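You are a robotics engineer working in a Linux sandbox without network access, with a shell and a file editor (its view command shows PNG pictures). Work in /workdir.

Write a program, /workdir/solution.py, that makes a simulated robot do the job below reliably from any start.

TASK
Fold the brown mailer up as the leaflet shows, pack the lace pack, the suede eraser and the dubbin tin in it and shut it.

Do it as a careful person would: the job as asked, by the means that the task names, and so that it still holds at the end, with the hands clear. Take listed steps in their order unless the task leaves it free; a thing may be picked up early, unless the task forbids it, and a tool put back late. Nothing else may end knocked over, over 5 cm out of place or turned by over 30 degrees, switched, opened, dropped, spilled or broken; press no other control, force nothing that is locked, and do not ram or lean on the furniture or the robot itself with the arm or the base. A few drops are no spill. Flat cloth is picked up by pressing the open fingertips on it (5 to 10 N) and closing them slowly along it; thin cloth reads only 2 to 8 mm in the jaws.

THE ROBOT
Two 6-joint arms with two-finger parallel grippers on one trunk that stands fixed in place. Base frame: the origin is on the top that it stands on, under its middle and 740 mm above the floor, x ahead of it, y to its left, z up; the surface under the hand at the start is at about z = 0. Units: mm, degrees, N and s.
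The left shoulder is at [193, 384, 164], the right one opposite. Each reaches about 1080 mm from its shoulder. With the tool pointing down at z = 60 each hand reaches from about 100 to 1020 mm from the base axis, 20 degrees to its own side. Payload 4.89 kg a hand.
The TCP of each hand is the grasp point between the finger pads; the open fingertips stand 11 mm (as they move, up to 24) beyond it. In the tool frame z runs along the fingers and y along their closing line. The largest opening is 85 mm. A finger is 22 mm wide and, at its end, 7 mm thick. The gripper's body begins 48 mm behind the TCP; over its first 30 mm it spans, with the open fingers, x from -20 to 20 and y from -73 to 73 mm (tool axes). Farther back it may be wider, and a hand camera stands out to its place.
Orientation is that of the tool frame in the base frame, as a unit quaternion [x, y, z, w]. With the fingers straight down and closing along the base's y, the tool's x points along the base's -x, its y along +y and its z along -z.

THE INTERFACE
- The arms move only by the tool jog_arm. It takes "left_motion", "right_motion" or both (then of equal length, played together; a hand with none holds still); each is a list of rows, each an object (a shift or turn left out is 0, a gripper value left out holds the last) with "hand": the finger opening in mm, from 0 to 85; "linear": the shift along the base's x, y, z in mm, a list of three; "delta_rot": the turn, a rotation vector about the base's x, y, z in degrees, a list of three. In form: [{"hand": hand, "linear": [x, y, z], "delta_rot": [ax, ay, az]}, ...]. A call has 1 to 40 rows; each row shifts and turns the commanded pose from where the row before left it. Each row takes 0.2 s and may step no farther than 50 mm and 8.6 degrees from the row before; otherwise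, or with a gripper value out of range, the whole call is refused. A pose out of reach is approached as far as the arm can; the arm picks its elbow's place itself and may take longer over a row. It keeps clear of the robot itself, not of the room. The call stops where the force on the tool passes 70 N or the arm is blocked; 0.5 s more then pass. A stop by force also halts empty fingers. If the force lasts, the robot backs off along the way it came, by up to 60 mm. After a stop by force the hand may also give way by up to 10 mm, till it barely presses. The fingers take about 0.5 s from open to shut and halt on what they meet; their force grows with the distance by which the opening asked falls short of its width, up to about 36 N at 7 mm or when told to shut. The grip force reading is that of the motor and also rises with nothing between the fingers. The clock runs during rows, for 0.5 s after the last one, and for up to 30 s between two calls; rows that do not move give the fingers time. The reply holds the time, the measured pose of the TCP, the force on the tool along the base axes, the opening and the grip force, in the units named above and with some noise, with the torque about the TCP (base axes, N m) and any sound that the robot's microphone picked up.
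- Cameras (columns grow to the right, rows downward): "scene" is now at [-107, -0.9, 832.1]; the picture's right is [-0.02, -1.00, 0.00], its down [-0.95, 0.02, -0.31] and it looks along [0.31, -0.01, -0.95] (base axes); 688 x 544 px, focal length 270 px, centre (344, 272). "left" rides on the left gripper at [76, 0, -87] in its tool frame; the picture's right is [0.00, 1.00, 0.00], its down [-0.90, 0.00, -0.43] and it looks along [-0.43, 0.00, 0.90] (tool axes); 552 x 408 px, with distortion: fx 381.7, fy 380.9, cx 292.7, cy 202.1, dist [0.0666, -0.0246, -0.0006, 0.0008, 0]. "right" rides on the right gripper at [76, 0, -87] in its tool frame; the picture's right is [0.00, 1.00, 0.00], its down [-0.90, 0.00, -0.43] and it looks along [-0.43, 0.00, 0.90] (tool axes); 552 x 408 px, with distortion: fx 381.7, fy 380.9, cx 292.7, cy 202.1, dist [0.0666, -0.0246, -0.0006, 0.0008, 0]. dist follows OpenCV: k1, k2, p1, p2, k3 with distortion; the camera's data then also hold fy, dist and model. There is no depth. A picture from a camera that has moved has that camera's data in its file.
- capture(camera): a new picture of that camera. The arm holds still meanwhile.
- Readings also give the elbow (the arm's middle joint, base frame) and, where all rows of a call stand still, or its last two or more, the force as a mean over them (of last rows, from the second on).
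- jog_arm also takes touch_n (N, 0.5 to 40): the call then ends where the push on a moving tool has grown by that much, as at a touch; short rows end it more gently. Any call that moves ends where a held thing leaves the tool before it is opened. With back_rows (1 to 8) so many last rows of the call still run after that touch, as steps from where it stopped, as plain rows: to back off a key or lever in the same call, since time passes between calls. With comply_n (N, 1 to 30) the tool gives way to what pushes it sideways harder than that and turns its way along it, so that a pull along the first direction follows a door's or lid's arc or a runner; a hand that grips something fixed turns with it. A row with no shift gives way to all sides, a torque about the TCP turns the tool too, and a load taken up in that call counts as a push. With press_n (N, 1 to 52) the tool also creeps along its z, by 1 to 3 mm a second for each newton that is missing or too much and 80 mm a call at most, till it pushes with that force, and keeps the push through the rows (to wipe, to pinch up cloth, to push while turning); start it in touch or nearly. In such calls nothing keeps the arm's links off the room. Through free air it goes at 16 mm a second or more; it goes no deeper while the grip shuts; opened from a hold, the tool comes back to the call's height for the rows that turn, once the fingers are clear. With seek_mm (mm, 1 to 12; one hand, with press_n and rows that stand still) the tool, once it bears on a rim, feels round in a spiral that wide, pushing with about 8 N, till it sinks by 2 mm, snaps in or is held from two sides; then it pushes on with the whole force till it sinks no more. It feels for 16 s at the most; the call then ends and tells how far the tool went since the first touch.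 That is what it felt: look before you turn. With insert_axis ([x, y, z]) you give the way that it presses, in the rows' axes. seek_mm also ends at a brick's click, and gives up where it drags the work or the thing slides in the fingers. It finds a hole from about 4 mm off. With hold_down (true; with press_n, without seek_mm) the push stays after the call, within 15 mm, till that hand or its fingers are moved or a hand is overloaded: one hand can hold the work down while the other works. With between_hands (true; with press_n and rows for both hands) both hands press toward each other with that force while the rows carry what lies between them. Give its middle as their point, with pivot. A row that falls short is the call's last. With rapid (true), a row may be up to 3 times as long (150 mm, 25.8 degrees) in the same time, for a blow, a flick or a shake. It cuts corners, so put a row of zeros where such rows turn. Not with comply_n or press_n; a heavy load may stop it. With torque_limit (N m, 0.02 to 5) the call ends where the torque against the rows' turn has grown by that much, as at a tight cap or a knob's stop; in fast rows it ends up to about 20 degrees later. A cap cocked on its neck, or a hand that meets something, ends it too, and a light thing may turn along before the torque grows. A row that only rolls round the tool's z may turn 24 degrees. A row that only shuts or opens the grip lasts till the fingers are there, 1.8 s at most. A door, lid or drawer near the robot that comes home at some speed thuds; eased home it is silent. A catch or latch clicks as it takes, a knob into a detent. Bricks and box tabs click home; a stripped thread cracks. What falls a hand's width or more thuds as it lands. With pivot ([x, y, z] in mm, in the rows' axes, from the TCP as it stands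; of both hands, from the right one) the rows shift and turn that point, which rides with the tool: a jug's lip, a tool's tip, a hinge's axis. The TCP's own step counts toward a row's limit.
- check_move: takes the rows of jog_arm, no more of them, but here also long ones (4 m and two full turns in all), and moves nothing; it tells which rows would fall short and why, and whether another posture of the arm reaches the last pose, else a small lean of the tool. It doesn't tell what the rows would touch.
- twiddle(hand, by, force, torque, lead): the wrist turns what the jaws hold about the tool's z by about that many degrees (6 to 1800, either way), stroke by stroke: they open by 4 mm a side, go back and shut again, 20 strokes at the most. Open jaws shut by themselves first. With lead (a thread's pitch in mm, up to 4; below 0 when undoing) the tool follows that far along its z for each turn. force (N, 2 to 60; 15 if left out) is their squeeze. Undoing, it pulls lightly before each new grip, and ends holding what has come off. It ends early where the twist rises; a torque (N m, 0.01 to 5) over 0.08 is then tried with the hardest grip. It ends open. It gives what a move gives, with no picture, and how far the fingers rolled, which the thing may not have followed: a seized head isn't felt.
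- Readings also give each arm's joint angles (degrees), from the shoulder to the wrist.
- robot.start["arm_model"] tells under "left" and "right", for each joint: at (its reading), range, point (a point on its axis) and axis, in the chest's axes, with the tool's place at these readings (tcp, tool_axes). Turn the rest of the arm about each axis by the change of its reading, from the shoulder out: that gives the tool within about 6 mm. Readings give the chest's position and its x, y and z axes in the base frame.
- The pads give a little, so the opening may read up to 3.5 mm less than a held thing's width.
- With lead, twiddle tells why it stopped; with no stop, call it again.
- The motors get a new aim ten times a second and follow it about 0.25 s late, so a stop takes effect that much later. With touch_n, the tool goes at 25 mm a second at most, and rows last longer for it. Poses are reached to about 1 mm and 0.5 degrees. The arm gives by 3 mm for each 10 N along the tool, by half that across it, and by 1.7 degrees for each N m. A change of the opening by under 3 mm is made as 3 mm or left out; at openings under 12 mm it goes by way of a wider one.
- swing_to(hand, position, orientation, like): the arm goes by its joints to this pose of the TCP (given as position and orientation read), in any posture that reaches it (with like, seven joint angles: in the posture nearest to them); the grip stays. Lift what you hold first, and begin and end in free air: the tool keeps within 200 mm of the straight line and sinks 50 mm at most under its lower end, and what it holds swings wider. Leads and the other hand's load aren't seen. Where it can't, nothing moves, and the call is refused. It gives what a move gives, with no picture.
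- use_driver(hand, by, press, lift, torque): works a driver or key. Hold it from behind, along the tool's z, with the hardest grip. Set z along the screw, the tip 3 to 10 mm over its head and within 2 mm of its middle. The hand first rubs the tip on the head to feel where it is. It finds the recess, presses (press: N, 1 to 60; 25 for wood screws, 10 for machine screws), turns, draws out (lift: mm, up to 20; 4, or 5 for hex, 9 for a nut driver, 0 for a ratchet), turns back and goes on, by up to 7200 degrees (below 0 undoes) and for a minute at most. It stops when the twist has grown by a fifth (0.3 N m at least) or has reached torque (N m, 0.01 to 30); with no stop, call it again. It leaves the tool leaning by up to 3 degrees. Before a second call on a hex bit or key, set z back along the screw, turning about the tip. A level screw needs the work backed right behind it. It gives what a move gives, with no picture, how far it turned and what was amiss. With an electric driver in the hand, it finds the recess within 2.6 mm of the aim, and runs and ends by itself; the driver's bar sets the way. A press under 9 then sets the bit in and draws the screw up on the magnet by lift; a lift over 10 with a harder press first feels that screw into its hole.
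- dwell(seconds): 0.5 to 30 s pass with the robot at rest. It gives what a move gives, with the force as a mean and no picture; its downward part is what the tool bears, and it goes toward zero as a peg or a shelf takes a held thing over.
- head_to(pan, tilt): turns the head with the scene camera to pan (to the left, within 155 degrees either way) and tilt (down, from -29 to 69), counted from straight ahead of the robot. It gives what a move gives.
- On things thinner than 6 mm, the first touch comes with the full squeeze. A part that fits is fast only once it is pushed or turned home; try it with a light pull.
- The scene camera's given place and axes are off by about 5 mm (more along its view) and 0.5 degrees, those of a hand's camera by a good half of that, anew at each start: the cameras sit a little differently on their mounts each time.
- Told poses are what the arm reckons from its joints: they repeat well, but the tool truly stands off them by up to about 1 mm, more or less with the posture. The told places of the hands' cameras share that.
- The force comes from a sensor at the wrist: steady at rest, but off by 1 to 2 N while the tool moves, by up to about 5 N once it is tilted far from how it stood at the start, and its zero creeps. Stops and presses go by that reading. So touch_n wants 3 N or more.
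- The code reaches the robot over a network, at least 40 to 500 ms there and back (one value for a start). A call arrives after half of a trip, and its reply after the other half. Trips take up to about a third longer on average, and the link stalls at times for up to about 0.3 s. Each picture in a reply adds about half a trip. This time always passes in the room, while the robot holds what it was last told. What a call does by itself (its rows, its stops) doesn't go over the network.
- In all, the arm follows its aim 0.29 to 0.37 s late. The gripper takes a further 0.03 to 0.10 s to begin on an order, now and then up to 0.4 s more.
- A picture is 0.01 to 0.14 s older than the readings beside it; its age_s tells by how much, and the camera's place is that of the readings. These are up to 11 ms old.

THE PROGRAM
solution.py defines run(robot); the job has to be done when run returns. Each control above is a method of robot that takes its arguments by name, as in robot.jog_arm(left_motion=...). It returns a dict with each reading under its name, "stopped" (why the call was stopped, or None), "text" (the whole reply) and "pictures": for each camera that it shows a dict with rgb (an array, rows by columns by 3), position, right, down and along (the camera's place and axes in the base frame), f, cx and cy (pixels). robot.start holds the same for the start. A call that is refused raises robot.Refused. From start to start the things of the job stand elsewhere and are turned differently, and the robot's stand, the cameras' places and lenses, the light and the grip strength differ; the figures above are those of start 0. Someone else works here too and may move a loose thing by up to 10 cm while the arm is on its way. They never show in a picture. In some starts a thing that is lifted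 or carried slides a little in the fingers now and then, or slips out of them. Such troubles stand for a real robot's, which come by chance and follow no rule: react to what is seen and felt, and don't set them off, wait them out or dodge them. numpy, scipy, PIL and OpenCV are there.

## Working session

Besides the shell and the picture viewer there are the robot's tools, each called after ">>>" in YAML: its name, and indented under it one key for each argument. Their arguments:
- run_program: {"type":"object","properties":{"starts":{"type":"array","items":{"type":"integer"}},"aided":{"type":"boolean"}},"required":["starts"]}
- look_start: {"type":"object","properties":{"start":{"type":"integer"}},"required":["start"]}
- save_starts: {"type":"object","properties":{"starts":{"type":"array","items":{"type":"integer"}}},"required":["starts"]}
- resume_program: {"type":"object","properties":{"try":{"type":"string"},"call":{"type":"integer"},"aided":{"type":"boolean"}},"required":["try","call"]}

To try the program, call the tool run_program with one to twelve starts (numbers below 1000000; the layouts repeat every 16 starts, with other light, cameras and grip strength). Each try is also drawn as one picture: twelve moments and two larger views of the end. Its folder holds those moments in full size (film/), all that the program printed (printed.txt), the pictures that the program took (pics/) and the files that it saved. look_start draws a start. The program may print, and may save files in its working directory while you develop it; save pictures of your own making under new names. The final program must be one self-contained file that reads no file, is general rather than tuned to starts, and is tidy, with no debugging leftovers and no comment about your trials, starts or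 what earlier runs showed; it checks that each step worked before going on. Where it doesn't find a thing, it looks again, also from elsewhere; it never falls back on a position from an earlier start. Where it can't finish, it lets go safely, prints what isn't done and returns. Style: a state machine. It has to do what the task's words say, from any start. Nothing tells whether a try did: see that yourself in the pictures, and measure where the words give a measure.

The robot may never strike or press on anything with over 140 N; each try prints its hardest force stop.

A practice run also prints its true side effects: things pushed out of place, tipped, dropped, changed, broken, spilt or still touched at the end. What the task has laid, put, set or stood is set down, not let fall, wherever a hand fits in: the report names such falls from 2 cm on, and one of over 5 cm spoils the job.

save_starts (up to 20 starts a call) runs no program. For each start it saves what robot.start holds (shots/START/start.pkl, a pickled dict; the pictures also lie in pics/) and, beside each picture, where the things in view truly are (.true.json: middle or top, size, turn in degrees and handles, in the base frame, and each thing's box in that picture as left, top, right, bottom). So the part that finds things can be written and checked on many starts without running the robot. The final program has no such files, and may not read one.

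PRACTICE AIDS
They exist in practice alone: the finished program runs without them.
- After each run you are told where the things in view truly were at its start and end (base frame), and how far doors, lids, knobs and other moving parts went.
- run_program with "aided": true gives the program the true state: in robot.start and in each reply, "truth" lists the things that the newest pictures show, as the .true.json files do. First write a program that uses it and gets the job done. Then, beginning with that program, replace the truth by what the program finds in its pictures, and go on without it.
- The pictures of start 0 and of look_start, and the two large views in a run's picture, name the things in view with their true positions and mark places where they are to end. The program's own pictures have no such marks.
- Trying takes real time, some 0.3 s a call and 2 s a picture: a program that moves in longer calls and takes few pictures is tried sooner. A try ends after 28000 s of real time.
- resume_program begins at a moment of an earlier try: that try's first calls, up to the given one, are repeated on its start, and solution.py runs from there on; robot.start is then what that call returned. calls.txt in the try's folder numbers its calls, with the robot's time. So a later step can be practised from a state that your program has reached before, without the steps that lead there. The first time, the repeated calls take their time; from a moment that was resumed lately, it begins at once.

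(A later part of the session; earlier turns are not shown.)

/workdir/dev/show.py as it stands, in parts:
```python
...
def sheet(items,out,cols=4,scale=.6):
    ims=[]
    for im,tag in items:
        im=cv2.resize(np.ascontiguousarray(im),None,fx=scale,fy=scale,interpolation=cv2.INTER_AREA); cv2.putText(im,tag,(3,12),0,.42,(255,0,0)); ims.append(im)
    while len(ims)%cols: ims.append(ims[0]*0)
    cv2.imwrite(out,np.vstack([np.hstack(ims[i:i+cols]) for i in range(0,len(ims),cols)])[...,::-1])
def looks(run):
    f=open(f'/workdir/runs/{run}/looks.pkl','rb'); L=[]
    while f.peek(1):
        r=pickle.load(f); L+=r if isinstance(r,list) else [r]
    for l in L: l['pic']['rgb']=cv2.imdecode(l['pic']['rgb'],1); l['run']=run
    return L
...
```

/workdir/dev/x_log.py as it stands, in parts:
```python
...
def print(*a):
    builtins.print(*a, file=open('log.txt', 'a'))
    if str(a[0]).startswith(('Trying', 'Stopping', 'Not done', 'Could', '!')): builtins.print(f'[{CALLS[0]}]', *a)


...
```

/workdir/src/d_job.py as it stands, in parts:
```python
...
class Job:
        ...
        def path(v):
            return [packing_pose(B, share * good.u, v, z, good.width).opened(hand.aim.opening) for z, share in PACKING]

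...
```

```bash
cd /workdir; cat src/d_job.py
```

```text
# ---------------------------------------------------------------- the job

State = namedtuple('State', 'aim stroke reached tries')


class Job:
    """The strokes, and the states that run them."""

    def __init__(self, robot):
        self.link = Link(robot)
        self.left, self.right = Hand(self.link, LEFT), Hand(self.link, RIGHT)
        self.hands = {LEFT: self.left, RIGHT: self.right}
        self.eye = Eye(self.right)
        self.locked, self.lid_down = set(), False
        self.attempts, self.attempt = Counter(), 0

    @property
    def box(self):
        return self.eye.box

    def folded(self, crease, least, side=0):
        return self.eye.shape[crease, side] >= least

    def stowed(self, good):
        """Whether a good lies in the box, clear of where the wings and the tuck flap come down."""
        place = self.eye.in_box(good)
        return bool(place) and not self.stowage_fault(good, place).any()

    def stowage_fault(self, good, place):
        """The least shift (u, v) that would bring a good within bounds."""
        u, v, _ = self.box.local(place.origin)
        half = np.abs(self.box.axes.T @ place.axes)[:2, :2] @ (good.length / 2, good.width / 2)
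        half_u, half_v = half if good.length > good.width else (good.width / 2,) * 2
        return vec(np.clip(u, half_u - 75, 75 - half_u) - u, max(half_v - 46.5 - v, 0))

    def tucked_in(self):
        """Whether the lid is nearly down, with nothing of it sticking out."""
        return self.folded('lid', 65) and self.folded('flap', 75)

    def phases(self):
        """The states in their order. Within a phase, a goal that comes undone is worked at again."""
        def ears(side):
            return State(f'fold the {self.hands[side].name} ears in', lambda: self.fold_ears(side),
                         lambda: self.folded('back ear', 45, side) and self.folded('front ear', 82, side), 3)

        def roll(side):
            return State(f'start the {self.hands[side].name} wall', lambda: self.roll(side),
                         lambda: self.folded('outer', 13, side), 4)

        def lock(side):
            return State(f'lock the {self.hands[side].name} wall', lambda: self.fold_side(side),
                         lambda: side in self.locked, 5)

        def pack(good):
            return State(f'pack the {good.name}', lambda: self.pack(good), lambda: self.stowed(good), 9)

        def wing(side):
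            return State(f'fold the {self.hands[side].name} wing', lambda: self.fold_wing(side),
                         lambda: self.folded('wing', 87, side) or self.folded('lid', 25), 3)

        return [
            [State('find the mailer', self.survey, lambda: self.eye.found, 3)],
            [State('lift the lid off the table', self.raise_lid, lambda: self.folded('back', 11), 6)],
            [State('make room round the mailer', self.shift, lambda: self.box.near(FLAT_PLACE, 10, 5), 10)],
            [State('raise the lid', self.raise_lid, lambda: self.folded('back', 27), 4),
             State('fold the back wall', self.crease_back, lambda: self.folded('back', 70), 3)],
            [State('move the mailer out', self.carry, lambda: self.box.near(FRONT_PLACE, 18, 6), 5)],
            [State('raise the front wall', self.raise_front, lambda: self.folded('front', 14), 7),
             State('fold the front wall', self.crease_front, lambda: self.folded('front', 74), 3)],
            [ears(RIGHT), ears(LEFT), roll(LEFT), lock(LEFT)],
            [State('tuck the right back ear in', self.tuck_ear, lambda: self.folded('back ear', 78, RIGHT), 3),
             roll(RIGHT), lock(RIGHT)],
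            [State('set the box ready', self.set_ready, lambda: self.box.near(BOX_PLACE, 12, 4), 4)],
            [pack(good) for good in GOODS],
            [wing(LEFT), wing(RIGHT),
             State('fold the tuck flap', self.crease_flap,
                   lambda: self.folded('flap', 35) or self.folded('lid', 25), 3),
             State('tuck the lid in', self.tuck_lid, self.tucked_in, 2),
             State('press the lid home', self.press_lid, lambda: self.lid_down, 3)],
        ]

    def work(self, state):
        """One stroke of a state, and a look at what it did."""
        self.attempt = self.attempts[state.aim]
        if self.attempt == state.tries:
            raise Failed(f'{state.tries} tries to {state.aim} were not enough')
        self.attempts[state.aim] += 1
        for action in (state.stroke, self.clear):
            try:
                action()
            except Failed as failure:
                print(f'Trying to {state.aim}: {failure}.')
        self.clear()
        if self.eye.found:
            self.eye.look()

    def clear(self):
        """Take both hands off the mailer."""
        self.right.withdraw()
        if np.linalg.norm(self.left.aim.point - LEFT_ASIDE.point) > 5:
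            self.left.park()

    # -- holding and moving the mailer

    def take_front(self, side, goal=None, **grip):
        """Pinch the front wall with that side's hand and slide the mailer to the goal."""
        hand = self.hands[side]
        self.hands[-side].park()
        hand.pinch(front_pinch_pose(self.box.mirrored(side), **grip), 44)
        if goal:
            self.slide(side, goal, **grip)

    def slide(self, side, goal, **grip):
        hand, there = self.hands[side], front_pinch_pose(goal.mirrored(side), **grip)
        hand.fly(hand.aim.shifted(2 * Z), there.shifted(2 * Z), there, step=10, turn=3, holding=True)
        self.eye.expect_at(goal)

    def take_flap(self, **grip):
        """Pinch the tuck flap with the right hand and stand the back wall upright by it."""
        angle = self.eye.shape[BACK]
        self.right.pinch(flap_pinch_pose(self.box, angle, **grip), 85, 60)
        self.right.move(*[flap_pinch_pose(self.box, a, **grip) for a in np.linspace(angle, 90, 8)],
                        step=8, turn=3, holding=True)

    def shift(self):
        B = self.box
        if B.near(FLAT_PLACE, 10):
            self.turn(FLAT_PLACE.yaw)
        else:
            self.right.drag(B.tool((20, -10, 3.2), 0, (-120, 20)), FLAT_PLACE.origin - B.origin)
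            self.eye.expect_at(Frame(FLAT_PLACE.x, FLAT_PLACE.y, B.yaw))

    def turn(self, yaw):
        """Pin the floor with one finger and push the lid round it with the other."""
        B, side = self.box, LEFT if yaw < self.box.yaw else RIGHT
        pusher, pin = self.hands[side], self.hands[-side]
        v, z = on_wall(1, self.eye.shape[BACK], 190)

        def spot(heading, gap=0):
            return Frame(B.x, B.y, heading, side=side).tool((72.5 + gap, v, z - 14), 0, (0, 14), lead=-11)

        pusher.park()
        pin.hold(B.mirrored(-side).tool((0, 0, 3.2), 0), 4)
        pusher.reach(spot(B.yaw, 25))
        beyond = yaw + 2.5 * side
        pusher.move(*[spot(heading) for heading in np.linspace(B.yaw, beyond, 12)], spot(beyond, 25), step=6)
        pusher.park()
        self.eye.expect_at(Frame(B.x, B.y, yaw))

    def carry(self):
        self.take_flap()
        there = flap_pinch_pose(FRONT_PLACE, 90)
        self.right.move(self.right.aim.shifted(8 * Z), there.shifted(8 * Z), step=8, turn=3, holding=True)
        self.eye.expect_at(FRONT_PLACE)
        self.right.feel(there.shifted(-8 * Z))

    def set_ready(self):
        self.take_front(LEFT, BOX_PLACE)

    # -- folding

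    def survey(self):
        self.eye.survey(vec(*[(200, -85), (260, -200), (260, 40)][self.attempt], 0))

    def raise_lid(self):
        """Lift the back wall, the lid and the flap as one, by friction on the flap's side edge.

        The farther the blank is turned to the right, the sooner the flap would meet the holder's wrist."""
        M, angle = self.box.mirrored(LEFT), self.eye.shape[BACK]
        self.right.hold(floor_hold_pose(self.box), 50)
        v, z = on_wall(1, angle, 196.5)
        start = M.local(self.left.catch_edge(M.tool((85, v, z - 8), 0, lead=-11), M.way(-1, 0, 0), 7).point)

        def arc(a):
            way = vec(*on_wall(1, a, 193.5, 1.3)) - on_wall(1, angle, 193.5, 1.3)
            tip = start + vec(np.interp(a - angle, [0, 8, 50, 100], [0, -2, -2.5, -1]), *way)
            return M.tool(tip, 0, (0, np.interp(a, [15, 60], [0, 14])), lead=-11)

        top = np.interp(self.box.yaw, [-122, -105, -94], [72, 86, 104])
        self.eye.expect(BACK, 0.65 * top - 30)
        self.left.move(*map(arc, np.arange(angle, top + 1, 2)), *map(arc, np.arange(top - 2, top / 2 - 3, -2)))
        self.left.move(self.left.aim.shifted(M.way(30, 0, 0)), step=5)
        self.left.fly(self.left.aim.shifted(M.way(60, 0, 60)))
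        self.left.park()

    def crease_back(self):
        """Push the back wall far over, so that it springs back to upright."""
        B, hand, angle = self.box, self.right, self.eye.shape[BACK]
        hand.park()
        self.left.hold(panel_hold_pose(B.mirrored(LEFT)), 45)
        hand.reach(chain_hook_pose(B, angle).shifted(B.way(0, 18, 0)))
        self.expect_wall('back', 82)
        hand.move(*[chain_hook_pose(B, a) for a in np.linspace(angle, 72, 8)], step=12)
        hand.move(*[back_push_pose(B, a) for a in np.arange(76, 145, 4)], step=10)
        self.press(hand, 28 + 4 * self.attempt)
        hand.move(*[back_push_pose(B, a) for a in np.arange(140, 99, -4)], step=8)
        behind = back_push_pose(B, 100)
        hand.move(behind.shifted(B.way(0, 35, 0)), behind.shifted(B.way(0, 70, 30)), step=8)
        hand.fly(hand.raised(hand.aim.shifted(B.way(0, 20, 0))))

    def expect_wall(self, wall, angle):
        """Pushing a wall far over bends its ears back a little."""
        self.eye.expect((wall, 0), angle)
        for side in self.hands:
            self.eye.expect((wall + ' ear', side), -15)

    def press(self, hand, force):
        hand.bear(force)
        hand.bear(force)
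        hand.move(hand.aim.shifted(10 * Z), step=10)

    def raise_front(self):
        """Lift the front wall by friction on its edge."""
        B, angle = self.box, self.eye.shape[FRONT]
        self.right.hold(B.tool((35, -18, 3.2), 0, (0, 10), lead=11), 45)
        v, z = on_wall(-1, angle, 75.5)
        start = self.left.catch_edge(B.tool((-35, v - 11, z - 8), -90, lead=-11), B.way(0, 1, 0), 12)

        def arc(a):
            way = vec(*on_wall(-1, a, 75.5, 1.6)) - on_wall(-1, angle, 75.5, 1.6)
            return start.shifted(B.way(0, *way) + B.way(0, -3, -10) * np.interp(a, [20, 45], [0, 1]))

        self.eye.expect(FRONT, 25)
        self.left.move(*map(arc, np.arange(angle, 61, 2)), step=4)
        self.left.move(self.left.aim.shifted(B.way(0, -45, -25)), step=5)
        self.left.park()

    def crease_front(self):
        """Push the front wall far over, so that it springs back to upright."""
        B, hand, angle = self.box, self.right, self.eye.shape[FRONT]
        hand.park()
        self.left.hold(panel_hold_pose(B.mirrored(LEFT)), 45)
        hand.reach(front_hook_pose(B, angle).shifted(B.way(0, -12, 0)))
        self.expect_wall('front', 86)
        hand.move(*[front_hook_pose(B, a) for a in np.arange(angle, 75, 4)], step=6)
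        hand.move(*[front_push_pose(B, a) for a in np.linspace(90, 144, 13)], step=7)
        self.press(hand, 31 + 3 * self.attempt)
        hand.move(*[front_push_pose(B, a) for a in np.linspace(140, 90, 12)], front_hook_pose(B, 70), step=8)
        hand.fly(hand.raised(hand.aim))

    def fold_ears(self, side):
        self.take_front(-side, EAR_PLACES[side])
        hand, M = self.hands[side], self.box.mirrored(side)
        if not self.folded('back ear', 45, side):
            start = back_ear_pose(M, -22).shifted(M.way(0, 9, 0))
            hand.reach(start.shifted(M.way(70, 0, 50)), start)
            self.eye.expect(('back ear', side), 66)
            hand.move(*[back_ear_pose(M, a) for a in between([-20, 135, 40], 20)], step=10)
            hand.fly(hand.aim.shifted(M.way(50, -10, 40)))
        if not self.folded('front ear', 78, side):
            hand.reach(front_ear_pose(M, -45))
            self.eye.expect(('front ear', side), 88)
            for swing in ([-45, 90, 168], [168, 75]):
                hand.move(*[front_ear_pose(M, a) for a in between(swing, 13)], step=8)
        hand.park()
        if side == RIGHT:
            self.slide(LEFT, EAR_PLACES[LEFT])

    def tuck_ear(self):
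        """Once the back wall is locked upright, an ear that sticks out would jam the side wall under it."""
        self.take_front(LEFT, SIDE_PLACES[RIGHT])
        B, hand = self.box, self.right
        start = ear_tuck_pose(B, 30)
        hand.reach(start.backed(70), start)
        self.eye.expect(('back ear', RIGHT), 88)
        for swing in ([30, 100, 170], [170, 75]):
            hand.move(*[ear_tuck_pose(B, a) for a in between(swing, 13)], step=8)
        hand.park()

    def roll(self, side):
        """Tip the mailer onto a side wall, so that the table starts its crease."""
        self.take_front(-side, SIDE_PLACES[side])
        hand, M = self.hands[-side], self.box.mirrored(side)
        home, crease, axis = hand.aim, M.point(88, 0, 1.6), np.cross(Z, M.way(1, 0, 0))
        self.eye.expect(('outer', side), 25)
        hand.fly(*[home.turned(crease, axis, a).shifted(min(a / 5, 1.5) * Z) for a in between([0, 60, 0], 20)],
                 holding=True)

    def fold_side(self, side):
        """Roll the side wall up and over the ears, squeeze its tab into the slot and press it home."""
        if side == LEFT:
            self.take_flap(u=35, lean=8)
        else:
            self.take_front(LEFT)
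        hand, M, clicks = self.hands[side], self.box.mirrored(side), self.link.clicks
        begun = self.eye.shape['top', side] + self.eye.shape['inner', side] > 60
        path = [side_pose(M, *knot) for knot in (SIDE_REGRIP if begun else SIDE_RAISE) + SIDE_ROLL]
        hand.reach(path[0])
        for crease, angle in (('outer', 90), ('top', 90), ('inner', 90), ('wing', 0)):
            self.eye.expect((crease, side), angle)
        hand.move(*path[1:], step=7, turn=4)
        for opening, z in SIDE_SQUEEZE:
            hand.aim = hand.aim.opened(opening)
            hand.move(*[side_pose(M, 89.5 - (max(opening + 1, 9.5) + opening) / 2, z, 0, opening)] * 4, step=3)
        hand.grip(22)
        top = M.tool((85, -12, 80), -90)
        hand.move(hand.aim.at_height(100), top.at_height(100), step=20)
        if hand.feel(top.shifted(-8 * Z)):
            hand.bear(15)
        hand.park()
        if self.link.clicks == clicks:
            raise Failed('the tab did not click')
        self.locked.add(side)
        for crease, angle in (('back ear', 90), ('front ear', 90), ('outer', 90), ('top', 88), ('inner', 90)):
            self.eye.settle((crease, side), angle)
        for crease in (BACK, FRONT):
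            self.eye.settle(crease, 87 + 1.5 * len(self.locked))

    def fold_wing(self, side):
        self.take_front(-side, u=38, lean=8)
        hand, M = self.hands[side], self.box.mirrored(side)
        hand.reach(wing_pose(M, -25))
        self.eye.expect(('wing', side), 90)
        for swing in ([-25, 80, 185], [185, 70]):
            hand.move(*[wing_pose(M, a) for a in between(swing, 14)], step=10)
        hand.park()

    def crease_flap(self):
        self.take_front(LEFT, u=38, lean=8)
        B, hand = self.box, self.right
        hand.pinch(crease_pose(B, *FLAP_CREASE[0]), 70)
        self.eye.expect(LID, -6)
        self.eye.expect(FLAP, 47)
        hand.move(*[crease_pose(B, *knot) for knot in between(FLAP_CREASE, 8) + between([FLAP_CREASE[-1], (5, 45)], 16)],
                  step=8, turn=4, holding=True)
        hand.park()
        self.left.grip(25)
        self.left.move(self.left.aim.shifted(B.way(0, -3, 45)), step=20)
        self.left.move(self.left.aim.shifted(B.way(0, -40, 10)))

    def tuck_lid(self):
        """Gather flap and lid between the jaws, swing them into the box and push the lid down."""
        B, hand = self.box, self.right
        hand.park()
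        self.left.hold(side_hold_pose(B.mirrored(LEFT)), 22)
        hand.reach(gather_pose(B, *FLAP_GATHER[0]))
        for crease in (LID, FLAP, ('wing', LEFT), ('wing', RIGHT)):
            self.eye.expect(crease, 90)
        hand.move(*[gather_pose(B, *knot) for knot in between(FLAP_GATHER, 6)], step=6, turn=4)
        hand.move(*[lid_pose(B, *knot) for knot in between(LID_PUSH, 6)], step=6, turn=4)
        hand.bear(10)
        hand.park()

    def press_lid(self):
        """Feel whether the lid lies within the rim, and press on it if it does not."""
        hand = self.right
        hand.reach(self.box.tool((0, -35, 108), 0))
        hand.feel(hand.aim.at_height(70), missed='the lid is not there')
        self.lid_down = hand.aim.point[2] < 78
        if not self.lid_down:
            hand.bear(12 + 6 * self.attempt)

    # -- packing

    def pack(self, good):
        place = self.eye.in_box(good)
        if not self.box.near(BOX_PLACE, 30, 12):
            self.set_ready()
        elif place:
            self.nudge(good, place)
        else:
            self.left.reach(LEFT_ASIDE)
            try:
                self.pick(good)
                self.put(good)
            except Failed:
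                self.set_aside(good)
                raise

    def pick(self, good):
        hand = self.right
        place = self.eye.find(good)
        astride = carry_pose(place, 0, good.width + 13)
        hand.fly(astride.at_height(34))
        calm = hand.read('torque')
        hand.feel(astride.at_height(-2), 4, missed='there is nothing under the fingers')
        if hand.aim.point[2] > 11:
            hand.move(hand.aim.shifted(-2 * Z))
            self.draw_clear(good, place, np.sign((calm - hand.read('torque')) @ place.way(1, 0, 0)))
            raise Failed(f'there is no room for the fingers beside the {good.name}')
        hand.move(carry_pose(place, hand.aim.point[2] + 3.5, good.width).opened(astride.opening))
        if abs(hand.grip(good.width - 8) - good.width) > 5:
            hand.grip(astride.opening)
            raise Failed(f'the {good.name} is not between the jaws')
        hand.move(hand.aim.at_height(45), step=12, holding=True)

    def draw_clear(self, good, place, side):
        """Slide a good toward its free side, unless the finger met it because it has been moved."""
        self.right.move(self.right.aim.at_height(60))
        if self.eye.follow(good, place).near(place, 5):
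            self.right.drag(carry_pose(place, 21, 0), place.way(0, 14 * side, 0))

    def put(self, good):
        """Carry a good low to the box, over its rim and down to its place on the floor."""
        B, hand = self.box, self.right

        def path(v):
            return [packing_pose(B, share * good.u, v, z, good.width).opened(hand.aim.opening) for z, share in PACKING]

        above = path(good.v)[0]
        beside = above.shifted(B.way(-150, -50, 0))
        hand.move(beside.at_height(45), beside, above, step=25, holding=True)
        v = good.v - self.eye.overhang(good) @ B.way(0, 1, 0)
        hand.move(path(v)[0], holding=True)
        if hand.feel(path(v)[1], 4, step=3):
            raise Failed(f'the {good.name} meets the rim')
        hand.move(*path(v)[2:], step=8, holding=True)
        hand.feel(path(v)[-1].at_height(0), 3.5, step=1.5)
        hand.grip(good.width + 6)
        hand.move(*path(v)[:0:-1], step=12)
        hand.fly(hand.aim.shifted(B.way(0, -15, 0)).at_height(120), hand.raised(hand.aim.shifted(B.way(0, -25, 0))))

    def set_aside(self, good):
        """Set what the jaws still hold down on the table beside the box."""
        hand = self.right
        if hand.holds():
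            spare = carry_pose(SPARE_PLACE, 100, good.width).opened(hand.aim.opening)
            hand.move(hand.aim.at_height(100), spare, spare.at_height(35), step=20)
            hand.feel(spare.at_height(-2), 3.5, step=1.5)
            hand.grip(good.width + 14)

    def nudge(self, good, place):
        """Hold the box down and draw a good that lies in it clear of the walls."""
        B, fault = self.box, self.stowage_fault(good, place)
        u, v, _ = B.local(place.origin)
        self.right.park()
        self.left.hold(side_hold_pose(B.mirrored(LEFT)), 15)
        self.right.drag(packing_pose(B, u, v, 20, 0), B.way(*(fault + np.sign(fault) * (4, 2.5)), 0))


def run(robot):
    job = Job(robot)
    phases = job.phases()
    try:
        while phases:
            waiting = [state for state in phases[0] if not state.reached()]
            if waiting:
                job.work(waiting[0])
            else:
                phases.pop(0)
    except Failed as failure:
        print(f'Stopping: {failure}.')
        print('Not done: ' + ', '.join(state.aim for phase in [waiting] + phases[1:] for state in phase) + '.')
    try:
        job.clear()
        job.right.park()
    except Failed as failure:
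        print(f'Could not clear the hands: {failure}.')
```

```bash
cd /workdir; cat dev/x_log.py dev/x_sab.py dev/y1.py dev/x_resume.py dev/eyeof.py dev/show.py; ls runs | tail -30
```

```text
# ================================================================ DEV (logging only; truth, if any, is only printed)
import pickle, builtins, os


def print(*a):
    builtins.print(*a, file=open('log.txt', 'a'))
    if str(a[0]).startswith(('Trying', 'Stopping', 'Not done', 'Could', '!')): builtins.print(f'[{CALLS[0]}]', *a)


np.set_printoptions(precision=1, suppress=True)
NAMES = {'back wall': ('back', 0), 'front wall': ('front', 0), 'lid': ('lid', 0), 'tuck flap': ('flap', 0)}
for _s, _n in ((LEFT, 'left'), (RIGHT, 'right')):
    for _a, _b in (('back ear', 'back ear'), ('front ear', 'front ear'), ('outer wall', 'outer'), ('wall top', 'top'), ('inner wall', 'inner'), ('lid wing', 'wing')):
        NAMES[f'{_n} {_a}'] = (_b, _s)
SHORT = {k: ''.join(w[0] for w in n.split()).upper() for n, k in NAMES.items()}
LOOKS = []; SEEN = {}; CALLS = [0]; TAG = ['']; JOB = []; AG = [0]; SAID = {}


def absorb(rep):
    for t in rep.get('truth') or []:
        SEEN[t['name'].replace('brown mailer ', '')] = dict(t, call=CALLS[0])


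_call = Link.call
def call(self, control, **kw):
    s = _call(self, control, **kw); CALLS[0] += 1; absorb(self.reading)
    for l in self.reading['text'].splitlines():
        if 'heard' in l: print(f'  [{CALLS[0]}]', l)
    if s and 'as much as' not in s: print(('  ' if 'left the tool' in s else '! ') + f'[{CALLS[0]}] stop:', s[:70])
    return s
Link.call = call


def view(self, zoom=1.0):
    hand = self.hand; rep = hand.link.robot.capture(camera=hand.name); CALLS[0] += 1; absorb(rep)
    pic = dict(rep['pictures'][hand.name]); rec = dict(pic, rgb=cv2.imencode('.png', pic['rgb'])[1])
    rec = dict(pic=rec, zoom=zoom, kind='', tag=TAG[0], call=CALLS[0], seen=dict(SEEN), tips=hand.aim.point, eye={k: (v.copy() if hasattr(v, 'copy') else v) for k, v in vars(self).items() if k not in ('hand', 'overview')}, locked=set(JOB[0].locked))
    pickle.dump(rec, open('looks.pkl', 'ab'))
    return View(pic, zoom)
Eye.view = view


def fresh(name):
    return SEEN[name] if name in SEEN and SEEN[name]['call'] == CALLS[0] else None


_refine = Fit.refine
def refine(self, *a):
    r = _refine(self, *a); AG[0] = r[1]; return r
Fit.refine = refine

_look = Eye.look
def look(self):
    n = CALLS[0]
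    try: _look(self)
    finally:
        s = self.shape; t = SEEN.get('brown mailer'); out = []
        for name, k in NAMES.items():
            tr = fresh(name); off = tr and abs(tr['now'] - s[k]) > 4
            if (abs(s[k] - SAID.get(k, 0)) > 3 and k not in self.settled) or (off and abs(tr['now'] - SAID.get((k, 't'), 999)) > 3):
                out.append(f"{SHORT[k]}={s[k]:.0f}" + (f"/{tr['now']:.0f}" if tr else '')); SAID[k] = s[k]
                if tr: SAID[k, 't'] = tr['now']
        err = f" e{vec(s['x'] - t['centre'][0], s['y'] - t['centre'][1], s['yaw'] - t['yaw'])}" if t else ''
        print(f"[{CALLS[0]}] {self.hand.link.reading['time_s']:.0f}s {TAG[0]}: ({s['x']:.0f},{s['y']:.0f},{s['yaw']:.0f}){err} ag{AG[0]:.2f}", *out)
        if TAG[0].startswith(('pack', 'set the goods')):
            P = [(g, self.in_box(g)) for g in GOODS]
            print('    in box', *[f"{g.name[:4]}{self.box.local(p.origin)[:2]}{(p.yaw - self.box.yaw) % 180 - 90:.0f}" + (f"/{self.box.local(vec(*SEEN[g.name]['centre']))}" if g.name in SEEN else '') for g, p in P if p])
Eye.look = look

_follow = Eye.follow
def follow(self, good, place):
    p = _follow(self, good, place); t = SEEN.get(good.name)
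    if not p.near(place, 5) or t: print(f'    [{CALLS[0]}] {good.name} {place.origin[:2]} -> {p.origin[:2]} {p.yaw:.0f} ag{AG[0]:.2f}', t and p.local(vec(*t['centre']))[:2] if t else '')
    return p
Eye.follow = follow

_overhang = Eye.overhang
def overhang(self, good):
    o = _overhang(self, good); t = SEEN.get(good.name)
    print(f'    [{CALLS[0]}] overhang', (o @ self.box.axes)[:2], f'ag{AG[0]:.2f}', ((vec(*t['centre']) - self.hand.aim.point) @ self.box.axes, t['tilt']) if t else '')
    return o
Eye.overhang = overhang

_press_lid = Job.press_lid
def press_lid(self):
    _press_lid(self); print('!   lid z', round(self.right.aim.point[2], 1))
Job.press_lid = press_lid

_work = Job.work
def work(self, state):
    TAG[0] = state.aim; JOB[:] = [self]; _work(self, state)
    if state.aim.startswith('find'): print('    mount', np.round([self.eye.shape[k] for k in MOUNT], 2).tolist(), os.getcwd())
    if state.aim.startswith('press the lid'): print('!   repeats', {k: n for k, n in self.attempts.items() if n > 1})
Job.work = work


# ---- DEV: provoked failures, chosen by layout (needs aided)
LAY = [(152,-126),(160,-94),(153,-85),(162,-84),(137,-126),(149,-125),(167,-70),(109,-130),(174,-50),(150,-106),(101,-147),(130,-126),(170,-10),(145,-105),(147,-128),(165,-76)]
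PLAN = {}


def drop(hand):
    o = hand.aim.opening; hand.grip(min(o + 22, 85)); hand.grip(o); raise Failed('SABOTAGE, dropped')


_put = Job.put
def put(self, good):
    where = PLAN.pop(good.name, None)
    if where is None: return _put(self, good)
    B, hand = self.box, self.right
    if isinstance(where, tuple):
        self.eye.expect_at(Frame(B.x + where[0], B.y + where[1], B.yaw)); return _put(self, good)
    above = packing_pose(B, 0, good.v, 98, good.width).opened(hand.aim.opening); beside = above.shifted(B.way(-150, -50, 0))
    if where == 'beside': hand.move(beside.at_height(45), step=25, holding=True)
    elif where != 'lift': hand.move(beside.at_height(45), beside, beside.shifted(B.way(150, 50, 0) * where), step=25, holding=True)
    drop(hand)
Job.put = put

_find = Eye.find
def find(self, good):
    p = _find(self, good); d = PLAN.pop('miss ' + good.name, None)
    return p if d is None else Frame(*p.point(*d, 0)[:2], p.yaw)
Eye.find = find

_fold_side = Job.fold_side
def fold_side(self, side):
    n = PLAN.pop(('squeeze', side), None); keep = SIDE_SQUEEZE[:]
    if n is not None: del SIDE_SQUEEZE[n:]
    try: _fold_side(self, side)
    finally: SIDE_SQUEEZE[:] = keep
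Job.fold_side = fold_side

_raise_lid = Job.raise_lid
def raise_lid(self):
    d = PLAN.pop('blank', None)
    if d: self.eye.shape['x'] += d[0]; self.eye.shape['y'] += d[1]
    _raise_lid(self)
Job.raise_lid = raise_lid

_carry = Job.carry
def carry(self):
    if not PLAN.pop('carry', None): return _carry(self)
    self.take_flap(); self.right.move(self.right.aim.shifted(vec(30, 15, 8)), step=8); drop(self.right)
Job.carry = carry

_tuck_lid = Job.tuck_lid
def tuck_lid(self):
    n = PLAN.pop('push', None); keep = LID_PUSH[:]
    if n is not None: del LID_PUSH[n:]; self.right.bear = lambda f: None
    try: _tuck_lid(self)
    finally: LID_PUSH[:] = keep; vars(self.right).pop('bear', None)
Job.tuck_lid = tuck_lid

LACE, ERASER, TIN = [g.name for g in GOODS]
_run = run
def run(robot):
    c = next(t['centre'] for t in robot.start['truth'] if t['name'] == 'brown mailer')
    k = min(range(16), key=lambda i: np.hypot(LAY[i][0] - c[0], LAY[i][1] - c[1]))
    PLAN.update(PLANS.get(k, {})); print('! layout', k, PLAN); _run(robot)


PLANS = {0: {('squeeze', LEFT): 0, LACE: 'lift'}, 1: {('squeeze', RIGHT): 0, TIN: 'lift'}, 2: {'blank': (45, 35), ERASER: 'beside'},
         3: {'carry': 1, TIN: 1.0}, 4: {LACE: 1.0}, 5: {ERASER: 1.0}, 6: {LACE: 0.2}, 7: {TIN: 'beside', 'miss ' + LACE: (0, 14)},
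         8: {ERASER: 0.43}, 9: {LACE: (-30, 35)}, 11: {('squeeze', LEFT): 2, TIN: 0.2}, 13: {'push': 3, 'miss ' + TIN: (12, -10)}}


# ---- resume hook: the eye's state is given as text (dev/eyeof.py RUN CALL)
def resume(robot, eye, locked=()):
    robot.start = robot.dwell(seconds=0.5); absorb(robot.start)
    job = Job(robot); JOB[:] = [job]
    for k, v in eye.items(): setattr(job.eye, k, v)
    job.locked |= set(locked)
    return job


def play(job, first, last=None):
    phases = job.phases()
    ix = lambda a: a if a is None else next(i for i, p in enumerate(phases) if any(a in s.aim for s in p))
    for phase in phases[ix(first):ix(last)]:
        while True:
            waiting = [s for s in phase if not s.reached()]
            if not waiting: break
            try: job.work(waiting[0])
            except Failed as failure:
                print(f'Stopping: {failure}.'); return False
    return True
"""python3 dev/eyeof.py RUN CALL -> prints 'EYE = ...; LOCKED = ...' as the eye stood after the look at CALL (taken from the next record)"""
import sys; sys.path.insert(0,'/workdir/dev')
from show import looks
import numpy as np
L=looks(sys.argv[1]); c=int(sys.argv[2])
l=next(l for l in L if l['call']>c); l0=[l for l in L if l['call']<=c][-1]; e=l['eye']
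r=lambda d:{a:round(float(b),2) for a,b in d.items()}
print(f"\n\nEYE = dict(found=True, tint=np.array({[round(float(t),4) for t in e['tint']]}), shape={r(e['shape'])}, rest={r(e['rest'])}, expected={{}}, settled={l0['eye']['settled'] or 'set()'})")
print(f"LOCKED = {l0['locked'] or 'set()'}")
import sys,pickle,cv2,numpy as np
def sheet(items,out,cols=4,scale=.6):
    ims=[]
    for im,tag in items:
        im=cv2.resize(np.ascontiguousarray(im),None,fx=scale,fy=scale,interpolation=cv2.INTER_AREA); cv2.putText(im,tag,(3,12),0,.42,(255,0,0)); ims.append(im)
    while len(ims)%cols: ims.append(ims[0]*0)
    cv2.imwrite(out,np.vstack([np.hstack(ims[i:i+cols]) for i in range(0,len(ims),cols)])[...,::-1])
def looks(run):
    f=open(f'/workdir/runs/{run}/looks.pkl','rb'); L=[]
    while f.peek(1):
        r=pickle.load(f); L+=r if isinstance(r,list) else [r]
    for l in L: l['pic']['rgb']=cv2.imdecode(l['pic']['rgb'],1); l['run']=run
    return L
if __name__=='__main__':
    L=looks(sys.argv[1]); idx=eval(sys.argv[2]) if len(sys.argv)>2 else range(len(L))
    sheet([(L[i]['pic']['rgb'],f"{i} c{L[i]['call']} {L[i]['tag']}") for i in idx],'/workdir/tmp/m.png',int(sys.argv[3]) if len(sys.argv)>3 else 4,float(sys.argv[4]) if len(sys.argv)>4 else .6)
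052_start103
052_start104
052_start105
052_start106
052_start107
052_start108
052_start109
053_start118
054_start118
055_start118
056_start130
056_start131
056_start135
056_start137
056_start138
056_start140
056_start142
056_start143
057_start144
057_start145
057_start146
057_start147
057_start148
057_start149
057_start150
057_start151
057_start152
057_start153
057_start155
057_start157
```

```bash
cd /workdir; cat runs/057_start155/log.txt | cut -c1-260; ls runs/057_start155 runs/057_start155/film
```

```text
! layout 11 {('squeeze', -1): 2, 'dubbin tin': 0.2}
[15] 27s find the mailer: (129,-125,-83) e[-1.   0.7  0.2] ag0.87
    mount [0.03, 2.06, 5.11, -0.06, -0.19, -0.07] /workdir/runs/057_start155
  [33] stop: stopped in row 3 (right hand): the held thing left the tool; the comma
[36] 84s lift the lid off the table: (127,-122,-84) e[-0.4  1.1  0.1] ag0.87 BW=38/38
[43] 104s make room round the mailer: (209,-110,-82) e[-0.3  1.4  0.1] ag0.87 BW=35/34
[63] 156s fold the back wall: (210,-105,-82) e[ 0.5  0.6 -0.4] ag0.95 BW=82/82 LBE=-12/-13 RBE=-13/-13
[73] 178s move the mailer out: (271,-81,-72) e[ 0.2  0.6 -0.1] ag0.90
[93] 230s raise the front wall: (274,-82,-73) e[-0.1  1.1 -0. ] ag0.86 FW=25/24
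[112] 274s fold the front wall: (276,-76,-73) e[0.7 0.9 0.3] ag0.94 FW=86/86 LFE=-17/-18 RFE=-18/-18
[135] 332s fold the right ears in: (295,-84,-93) e[-0.   0.9 -0. ] ag0.91 BW=79/79 RBE=62/62 RFE=89/90
[154] 384s fold the left ears in: (295,-85,-93) e[0.2 1.1 0.1] ag0.92 BW=75/75 LBE=63/62 LFE=90/89
[163] 409s start the left wall: (295,-85,-93) e[-0.1  0.4 -0. ] ag0.95 BW=69/69 LOW=22
Trying to lock the left wall: the tab did not click.
[185] 465s lock the left wall: (279,-84,-93) e[ 0.2  0.8 -0.2] ag0.85 BW=82/81 LBE=63/78 LOW=45 LWT=91/51 LIW=90/56
  [204] stop: stopped in row 6 (left hand): the held thing left the tool; the comman
Trying to lock the left wall: the tab did not click.
  [206] heard: thud
[210] 521s lock the left wall: (211,-4,-106) e[-0.6  0.7 -0.1] ag0.64 BW=55/-0 L=1/68 TF=1/-4 LOW=19/26 LWT=-20/2 LIW=88/61 LLW=105/-12 RBE=62/45 RLW=-1/-6
Trying to lock the left wall: the tab did not click.
[234] 578s lock the left wall: (176,0,-106) e[0.2 1.  0.2] ag0.70 BW=34 LBE=61/50 LOW=13 LWT=-17/9 LIW=92/65 LLW=80/-12
[244] 608s start the left wall: (295,-85,-93) e[-0.1  0.5  0.3] ag0.75 LOW=21 LLW=78/-8
! [245] stop: stopped in row 19 (right hand): the force on the tool passed its limit
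Trying to lock the left wall: the right arm stopped in row 19 (right hand): the force on the tool passed its limit at 80 N (the readings are from after the stop); the commanded pose is now the measured one.
! [246] stop: stopped in row 2 (right hand): the arm was blocked (hand on something 
Trying to lock the left wall: the right arm stopped in row 2 (right hand): the arm was blocked (hand on something outside); the commanded pose is now the measured one.
! [247] stop: stopped in row 3 (right hand): the arm was blocked (hand on something 
Stopping: the right arm stopped in row 3 (right hand): the arm was blocked (hand on something outside); the commanded pose is now the measured one.
Not done: lock the left wall, tuck the right back ear in, start the right wall, lock the right wall, set the box ready, pack the lace pack, pack the suede eraser, pack the dubbin tin, fold the left wing, fold the right wing, fold the tuck flap, tuck the lid in
! [248] stop: stopped in row 3 (right hand): the arm was blocked (hand on something 
Could not clear the hands: the right arm stopped in row 3 (right hand): the arm was blocked (hand on something outside); the commanded pose is now the measured one.
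runs/057_start155:
calls.txt
film
film.png
log.txt
looks.pkl
pics
printed.txt
solution.py

runs/057_start155/film:
00_0s.png
01_26s.png
02_60s.png
03_89s.png
04_119s.png
05_156s.png
06_204s.png
07_255s.png
08_317s.png
09_401s.png
10_526s.png
11_617s.png
```

```bash
cd /workdir; cat runs/057_start146/log.txt | cut -c1-260; echo; cat runs/057_start153/log.txt | cut -c1-260
```

```text
! layout 2 {'blank': (45, 35), 'suede eraser': 'beside'}
[13] 28s find the mailer: (152,-85,-69) e[-0.8  0.4 -0.5] ag0.90
    mount [-0.05, -0.79, -3.69, 0.14, -0.14, 0.02] /workdir/runs/057_start146
Trying to lift the lid off the table: the edge of the card is not there.
  [23] stop: stopped in row 3 (right hand): the held thing left the tool; the comma
[29] 69s lift the lid off the table: (148,-82,-70) e[-1.1  0.6 -0.7] ag0.88
  [48] stop: stopped in row 3 (right hand): the held thing left the tool; the comma
[51] 131s lift the lid off the table: (145,-81,-71) e[-0.5  0.2 -0.1] ag0.86 BW=38/38
[59] 154s make room round the mailer: (206,-99,-67) e[-0.9  0.6  0.2] ag0.90 BW=34/34
[66] 173s make room round the mailer: (210,-110,-66) e[-0.7  0.1 -0.2] ag0.93
[80] 211s make room round the mailer: (214,-116,-84) e[-1.   0.8 -0.2] ag0.90
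[101] 270s fold the back wall: (215,-113,-85) e[-0.  1. -0.] ag0.96 BW=85/85 LBE=-16/-16 RBE=-16/-16
[111] 294s move the mailer out: (273,-81,-73) e[ 0.4  1.1 -0.7] ag0.95
[131] 351s raise the front wall: (276,-81,-73) e[-0.5  0.7 -0.1] ag0.95
[151] 408s raise the front wall: (277,-82,-74) e[-0.6  0.2 -0.6] ag0.96
[171] 464s raise the front wall: (280,-82,-74) e[-0.1  0.8 -0.3] ag0.95
[192] 523s raise the front wall: (283,-83,-75) e[-0.5  0.3  0. ] ag0.94 FW=4/4
[214] 581s raise the front wall: (285,-83,-76) e[-0.1  0.7 -0.8] ag0.93 FW=27/27
[233] 628s fold the front wall: (287,-80,-75) e[-0.3  0.9 -0.5] ag0.98 FW=87/87 LFE=-19/-19 RFE=-19/-19
[255] 692s fold the right ears in: (294,-86,-93) e[-0.6  0.4 -0.2] ag0.85 BW=79/77 RBE=61/61 RFE=91/91 RLW=2/10
[276] 750s fold the left ears in: (295,-85,-93) e[-0.4  0.3 -0.1] ag0.83 LBE=63/62 LFE=91/90
[286] 779s start the left wall: (295,-86,-93) e[-0.4  0.3 -0.5] ag0.94 BW=72/70 LOW=23
  [303] heard: click
[313] 852s lock the left wall: (286,-83,-94) e[ 0.   1.5 -1. ] ag0.98 RLW=7/10
[331] 900s tuck the right back ear in: (291,10,-86) e[ 0.7  1.1 -0.7] ag0.96 RBE=84
[342] 931s start the right wall: (291,9,-86) e[ 0.4  1.1 -0.6] ag0.97 ROW=21
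  [350] stop: stopped in row 14 (right hand): the held thing left the tool; the comm
  [359] heard: click
[374] 1006s lock the right wall: (292,10,-85) e[-0.   0.7 -0.2] ag0.97 RWT=88/80 RIW=90/99 RLW=88/88
[384] 1029s set the box ready: (316,-19,-82) e[-0.2  0.8 -0.2] ag0.97
    [392] lace pack [185.2 238.2] -> [185.1 238.2] -97 ag1.00 [ 0.2 -0.1]
    [399] overhang [ 1.2 -1.2] ag1.00 (array([1.2, 0.6, 3. ]), 0)
[408] 1081s pack the lace pack: (316,-19,-82) e[-0.   0.9 -0.2] ag0.96
    in box lace[-52.6   2.5]0/[-51.1   4.   11. ]
    [416] suede eraser [129.2 235.2] -> [128.9 234.2] -92 ag0.87 [-8.8 -0.1]
Trying to pack the suede eraser: SABOTAGE, dropped.
[428] 1120s pack the suede eraser: (316,-19,-82) e[-0.1  1.  -0.3] ag0.96
    in box lace[-52.7   2.5]-0/[-50.9   3.9  11. ]
    [436] suede eraser [246.3 121.6] -> [246.7 122.6] -173 ag0.86 [-9.4 -0.3]
    [443] overhang [0.4 3.6] ag0.83 (array([ 0.6, 10.1,  2. ]), 0)
[452] 1172s pack the suede eraser: (316,-19,-82) e[-0.1  0.8 -0.2] ag0.96
    in box lace[-52.4   2.8]0/[-51.1   4.   11. ] sued[52.2 -0.7]0/[52.4  8.1 11. ]
    [460] dubbin tin [ 61.7 248.8] -> [ 61.5 247.9] -90 ag0.94 [-0.1  0.5]
    [467] overhang [ 1.  -1.9] ag0.97 (array([1.2, 0.9, 2. ]), 0)
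[476] 1221s pack the dubbin tin: (316,-19,-82) e[-0.1  1.  -0.2] ag0.97
    in box lace[-54.9   2.5]0/[-53.    3.3  11. ] sued[54.1 -0.8]1/[54.6  7.8 11. ] dubb[1.  3.3]82/[ 1.7  4.9 12. ]
[490] 1264s fold the left wing: (316,-19,-83) e[-0.   0.5 -0.7] ag0.98 LLW=92/90
[509] 1313s fold the tuck flap: (316,-20,-83) e[0.1 0.2 0. ] ag0.74 L=-4/-6 TF=48/49
[530] 1370s tuck the lid in: (315,-20,-83) e[-0.7 -0.1 -0.2] ag0.87 L=82/92 TF=90/88
!   lid z 74.3
[536] 1391s press the lid home: (315,-20,-83) e[-0.8  0.2 -0.3] ag1.00
!   repeats {'lift the lid off the table': 2, 'make room round the mailer': 3, 'raise the front wall': 5, 'pack the suede eraser': 2}

! layout 9 {'lace pack': (-30, 35)}
[13] 27s find the mailer: (149,-105,-106) e[-0.7  0.9  0.6] ag0.93
    mount [1.11, 0.05, -3.2, -0.27, 0.19, 0.0] /workdir/runs/057_start153
  [31] stop: stopped in row 3 (right hand): the held thing left the tool; the comma
[34] 88s lift the lid off the table: (148,-103,-108) e[-1.1  0.4  0.1] ag0.90 BW=28/29
[41] 109s make room round the mailer: (202,-110,-107) e[-0.8  0.8 -0.3] ag0.92
[56] 152s make room round the mailer: (202,-105,-86) e[-1.  -0.1  0.4] ag0.91
[63] 171s make room round the mailer: (210,-111,-85) e[-1.3  0.8  0.1] ag0.92
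  [79] stop: stopped in row 3 (right hand): the held thing left the tool; the comma
[82] 225s raise the lid: (206,-108,-86) e[-0.6  0.2  0.4] ag0.87 BW=43/42
[102] 281s fold the back wall: (207,-103,-86) e[-0.1  0.1 -0.1] ag0.96 BW=84/83 LBE=-15/-15 RBE=-15/-15
[112] 306s move the mailer out: (273,-81,-72) e[ 0.1  0.5 -0. ] ag0.93
[133] 365s raise the front wall: (275,-82,-73) e[-0.6 -0.  -0.1] ag0.89 FW=25/25
[152] 413s fold the front wall: (276,-76,-73) e[-0.6  0.6  0.1] ag0.94 FW=88/87 LFE=-20/-20 RFE=-20/-20
[175] 476s fold the right ears in: (296,-85,-93) e[-0.2  0.3  0.2] ag0.50 BW=76/76 RBE=64/62 RFE=91/91
[193] 532s fold the left ears in: (295,-85,-93) e[-0.6  0.2  0.2] ag0.90 LBE=64/63 LFE=91/90
[202] 560s start the left wall: (295,-85,-93) e[-0.2  0.1  0.1] ag0.96 BW=71/70 LOW=22
  [219] heard: click
[229] 631s lock the left wall: (290,-84,-93) e[-0.2  0.6 -0. ] ag0.98
[245] 676s tuck the right back ear in: (292,11,-85) e[ 0.8  0.6 -0.2] ag0.96 RBE=84
[257] 709s start the right wall: (291,9,-85) e[ 0.4  1.4 -0.2] ag0.95 ROW=21
Trying to lock the right wall: the tab did not click.
[286] 785s lock the right wall: (293,10,-85) e[0.6 1.6 0. ] ag0.96 ROW=49 RWT=91/54 RIW=90/63
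  [302] heard: click
[313] 851s lock the right wall: (293,9,-85) e[ 0.6 -0.2  0.1] ag0.99
[323] 874s set the box ready: (316,-20,-82) e[-0.3  0.3 -0.1] ag0.97
    [331] lace pack [158.7 260.3] -> [158.6 259.7] -78 ag1.00 [0.8 0.3]
    [338] overhang [ 0.4 -0.9] ag1.00 (array([ 0.6, -0.3,  2. ]), 0)
Trying to pack the lace pack: the lace pack meets the rim.
[348] 932s pack the lace pack: (316,-20,-82) e[-0.5  0.2 -0.1] ag0.89
    in box
    [356] lace pack [224.4 114.4] -> [224.9 113.1] -90 ag0.99 [-1.9  0.1]
    [363] overhang [0.  0.6] ag1.00 (array([-0.2,  2.1,  2. ]), 0)
[372] 984s pack the lace pack: (316,-20,-82) e[-0.   0.2 -0.1] ag0.99
    in box lace[-51.7   3.7]1/[-50.9   3.1  11. ]
    [380] suede eraser [106.9 238.9] -> [106.6 238.4] -73 ag0.87 [-7.7  0.7]
    [387] overhang [0.2 1.4] ag0.81 (array([0.4, 7.1, 3. ]), 1)
[396] 1036s pack the suede eraser: (316,-20,-82) e[-0.   0.4 -0.1] ag0.99
    in box lace[-52.   2.]-0/[-50.6   3.   11. ] sued[53.2  1.3]-0/[53.2  8.9 11. ]
    [404] dubbin tin [ 38.7 229.1] -> [ 38.3 229.5] -90 ag0.97 [ 0.5 -0.3]
    [411] overhang [ 0.3 -2. ] ag1.00 (array([-0.3,  0.1,  2. ]), 0)
[420] 1085s pack the dubbin tin: (316,-19,-82) e[-0.1  0.6 -0.1] ag1.00
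    in box lace[-54.8   4. ]-1/[-54.5   3.6  11. ] sued[53.6  0.9]1/[53.3  8.9 11. ] dubb[1.2 4.6]82/[ 1.2  5.  12. ]
[435] 1129s fold the left wing: (316,-20,-82) e[ 0.5 -0.2 -0.3] ag0.97 LLW=91/90
[450] 1171s fold the right wing: (317,-19,-82) e[-0.2  0.5 -0.3] ag0.96 RLW=91/90
[469] 1220s fold the tuck flap: (318,-20,-82) e[-0.2  0.5 -0.2] ag0.83 L=-3/-5 TF=48/48
[489] 1276s tuck the lid in: (318,-20,-82) e[-1.2  0.3  0.5] ag1.00 L=83/91 TF=90/88
!   lid z 74.5
[495] 1297s press the lid home: (318,-20,-82) e[-1.1  0.3  0.5] ag1.00
!   repeats {'make room round the mailer': 3, 'lock the right wall': 2, 'pack the lace pack': 2}
```

```bash
cd /workdir; python3 - <<'E'
import sys; sys.path.insert(0,'dev')
from show import *
L=looks('057_start155')
for i,l in enumerate(L): print(i,l['call'],l['tag'])
sheet([(L[i]['pic']['rgb'],f"{i} c{L[i]['call']} {L[i]['tag']}") for i in range(len(L)-6,len(L))],'tmp/m.png',3,1.0)
E
sed -n 180,215p runs/057_start155/calls.txt | cut -c1-200
```

```text
0 2 find the mailer
1 4 find the mailer
2 6 find the mailer
3 8 find the mailer
4 15 find the mailer
5 36 lift the lid off the table
6 43 make room round the mailer
7 63 fold the back wall
8 73 move the mailer out
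9 93 raise the front wall
10 112 fold the front wall
11 135 fold the right ears in
12 154 fold the left ears in
13 163 start the left wall
14 185 lock the left wall
15 210 lock the left wall
16 234 lock the left wall
17 244 start the left wall
180 457.3 s jog_arm
181 459.1 s jog_arm
182 460.2 s jog_arm
183 461.3 s jog_arm
184 464.8 s jog_arm
185 464.9 s capture
186 469.5 s jog_arm
187 471.6 s jog_arm
188 473.9 s jog_arm
189 477.8 s jog_arm
190 483.9 s jog_arm
191 485.4 s jog_arm
192 487.1 s jog_arm
193 489.3 s jog_arm
194 490.8 s jog_arm
195 492.3 s jog_arm
196 493.8 s jog_arm
197 495.3 s jog_arm
198 496.8 s jog_arm
199 498.7 s jog_arm
200 500.6 s jog_arm
201 507.1 s jog_arm
202 508.4 s jog_arm
203 510.1 s jog_arm
204 511.9 s jog_arm
205 513.8 s jog_arm
206 515.5 s jog_arm
207 516.6 s jog_arm
208 517.7 s jog_arm
209 521.2 s jog_arm
210 521.3 s capture
211 525.7 s jog_arm
212 527.9 s jog_arm
213 533.0 s jog_arm
214 536.5 s jog_arm
215 542.0 s jog_arm
```

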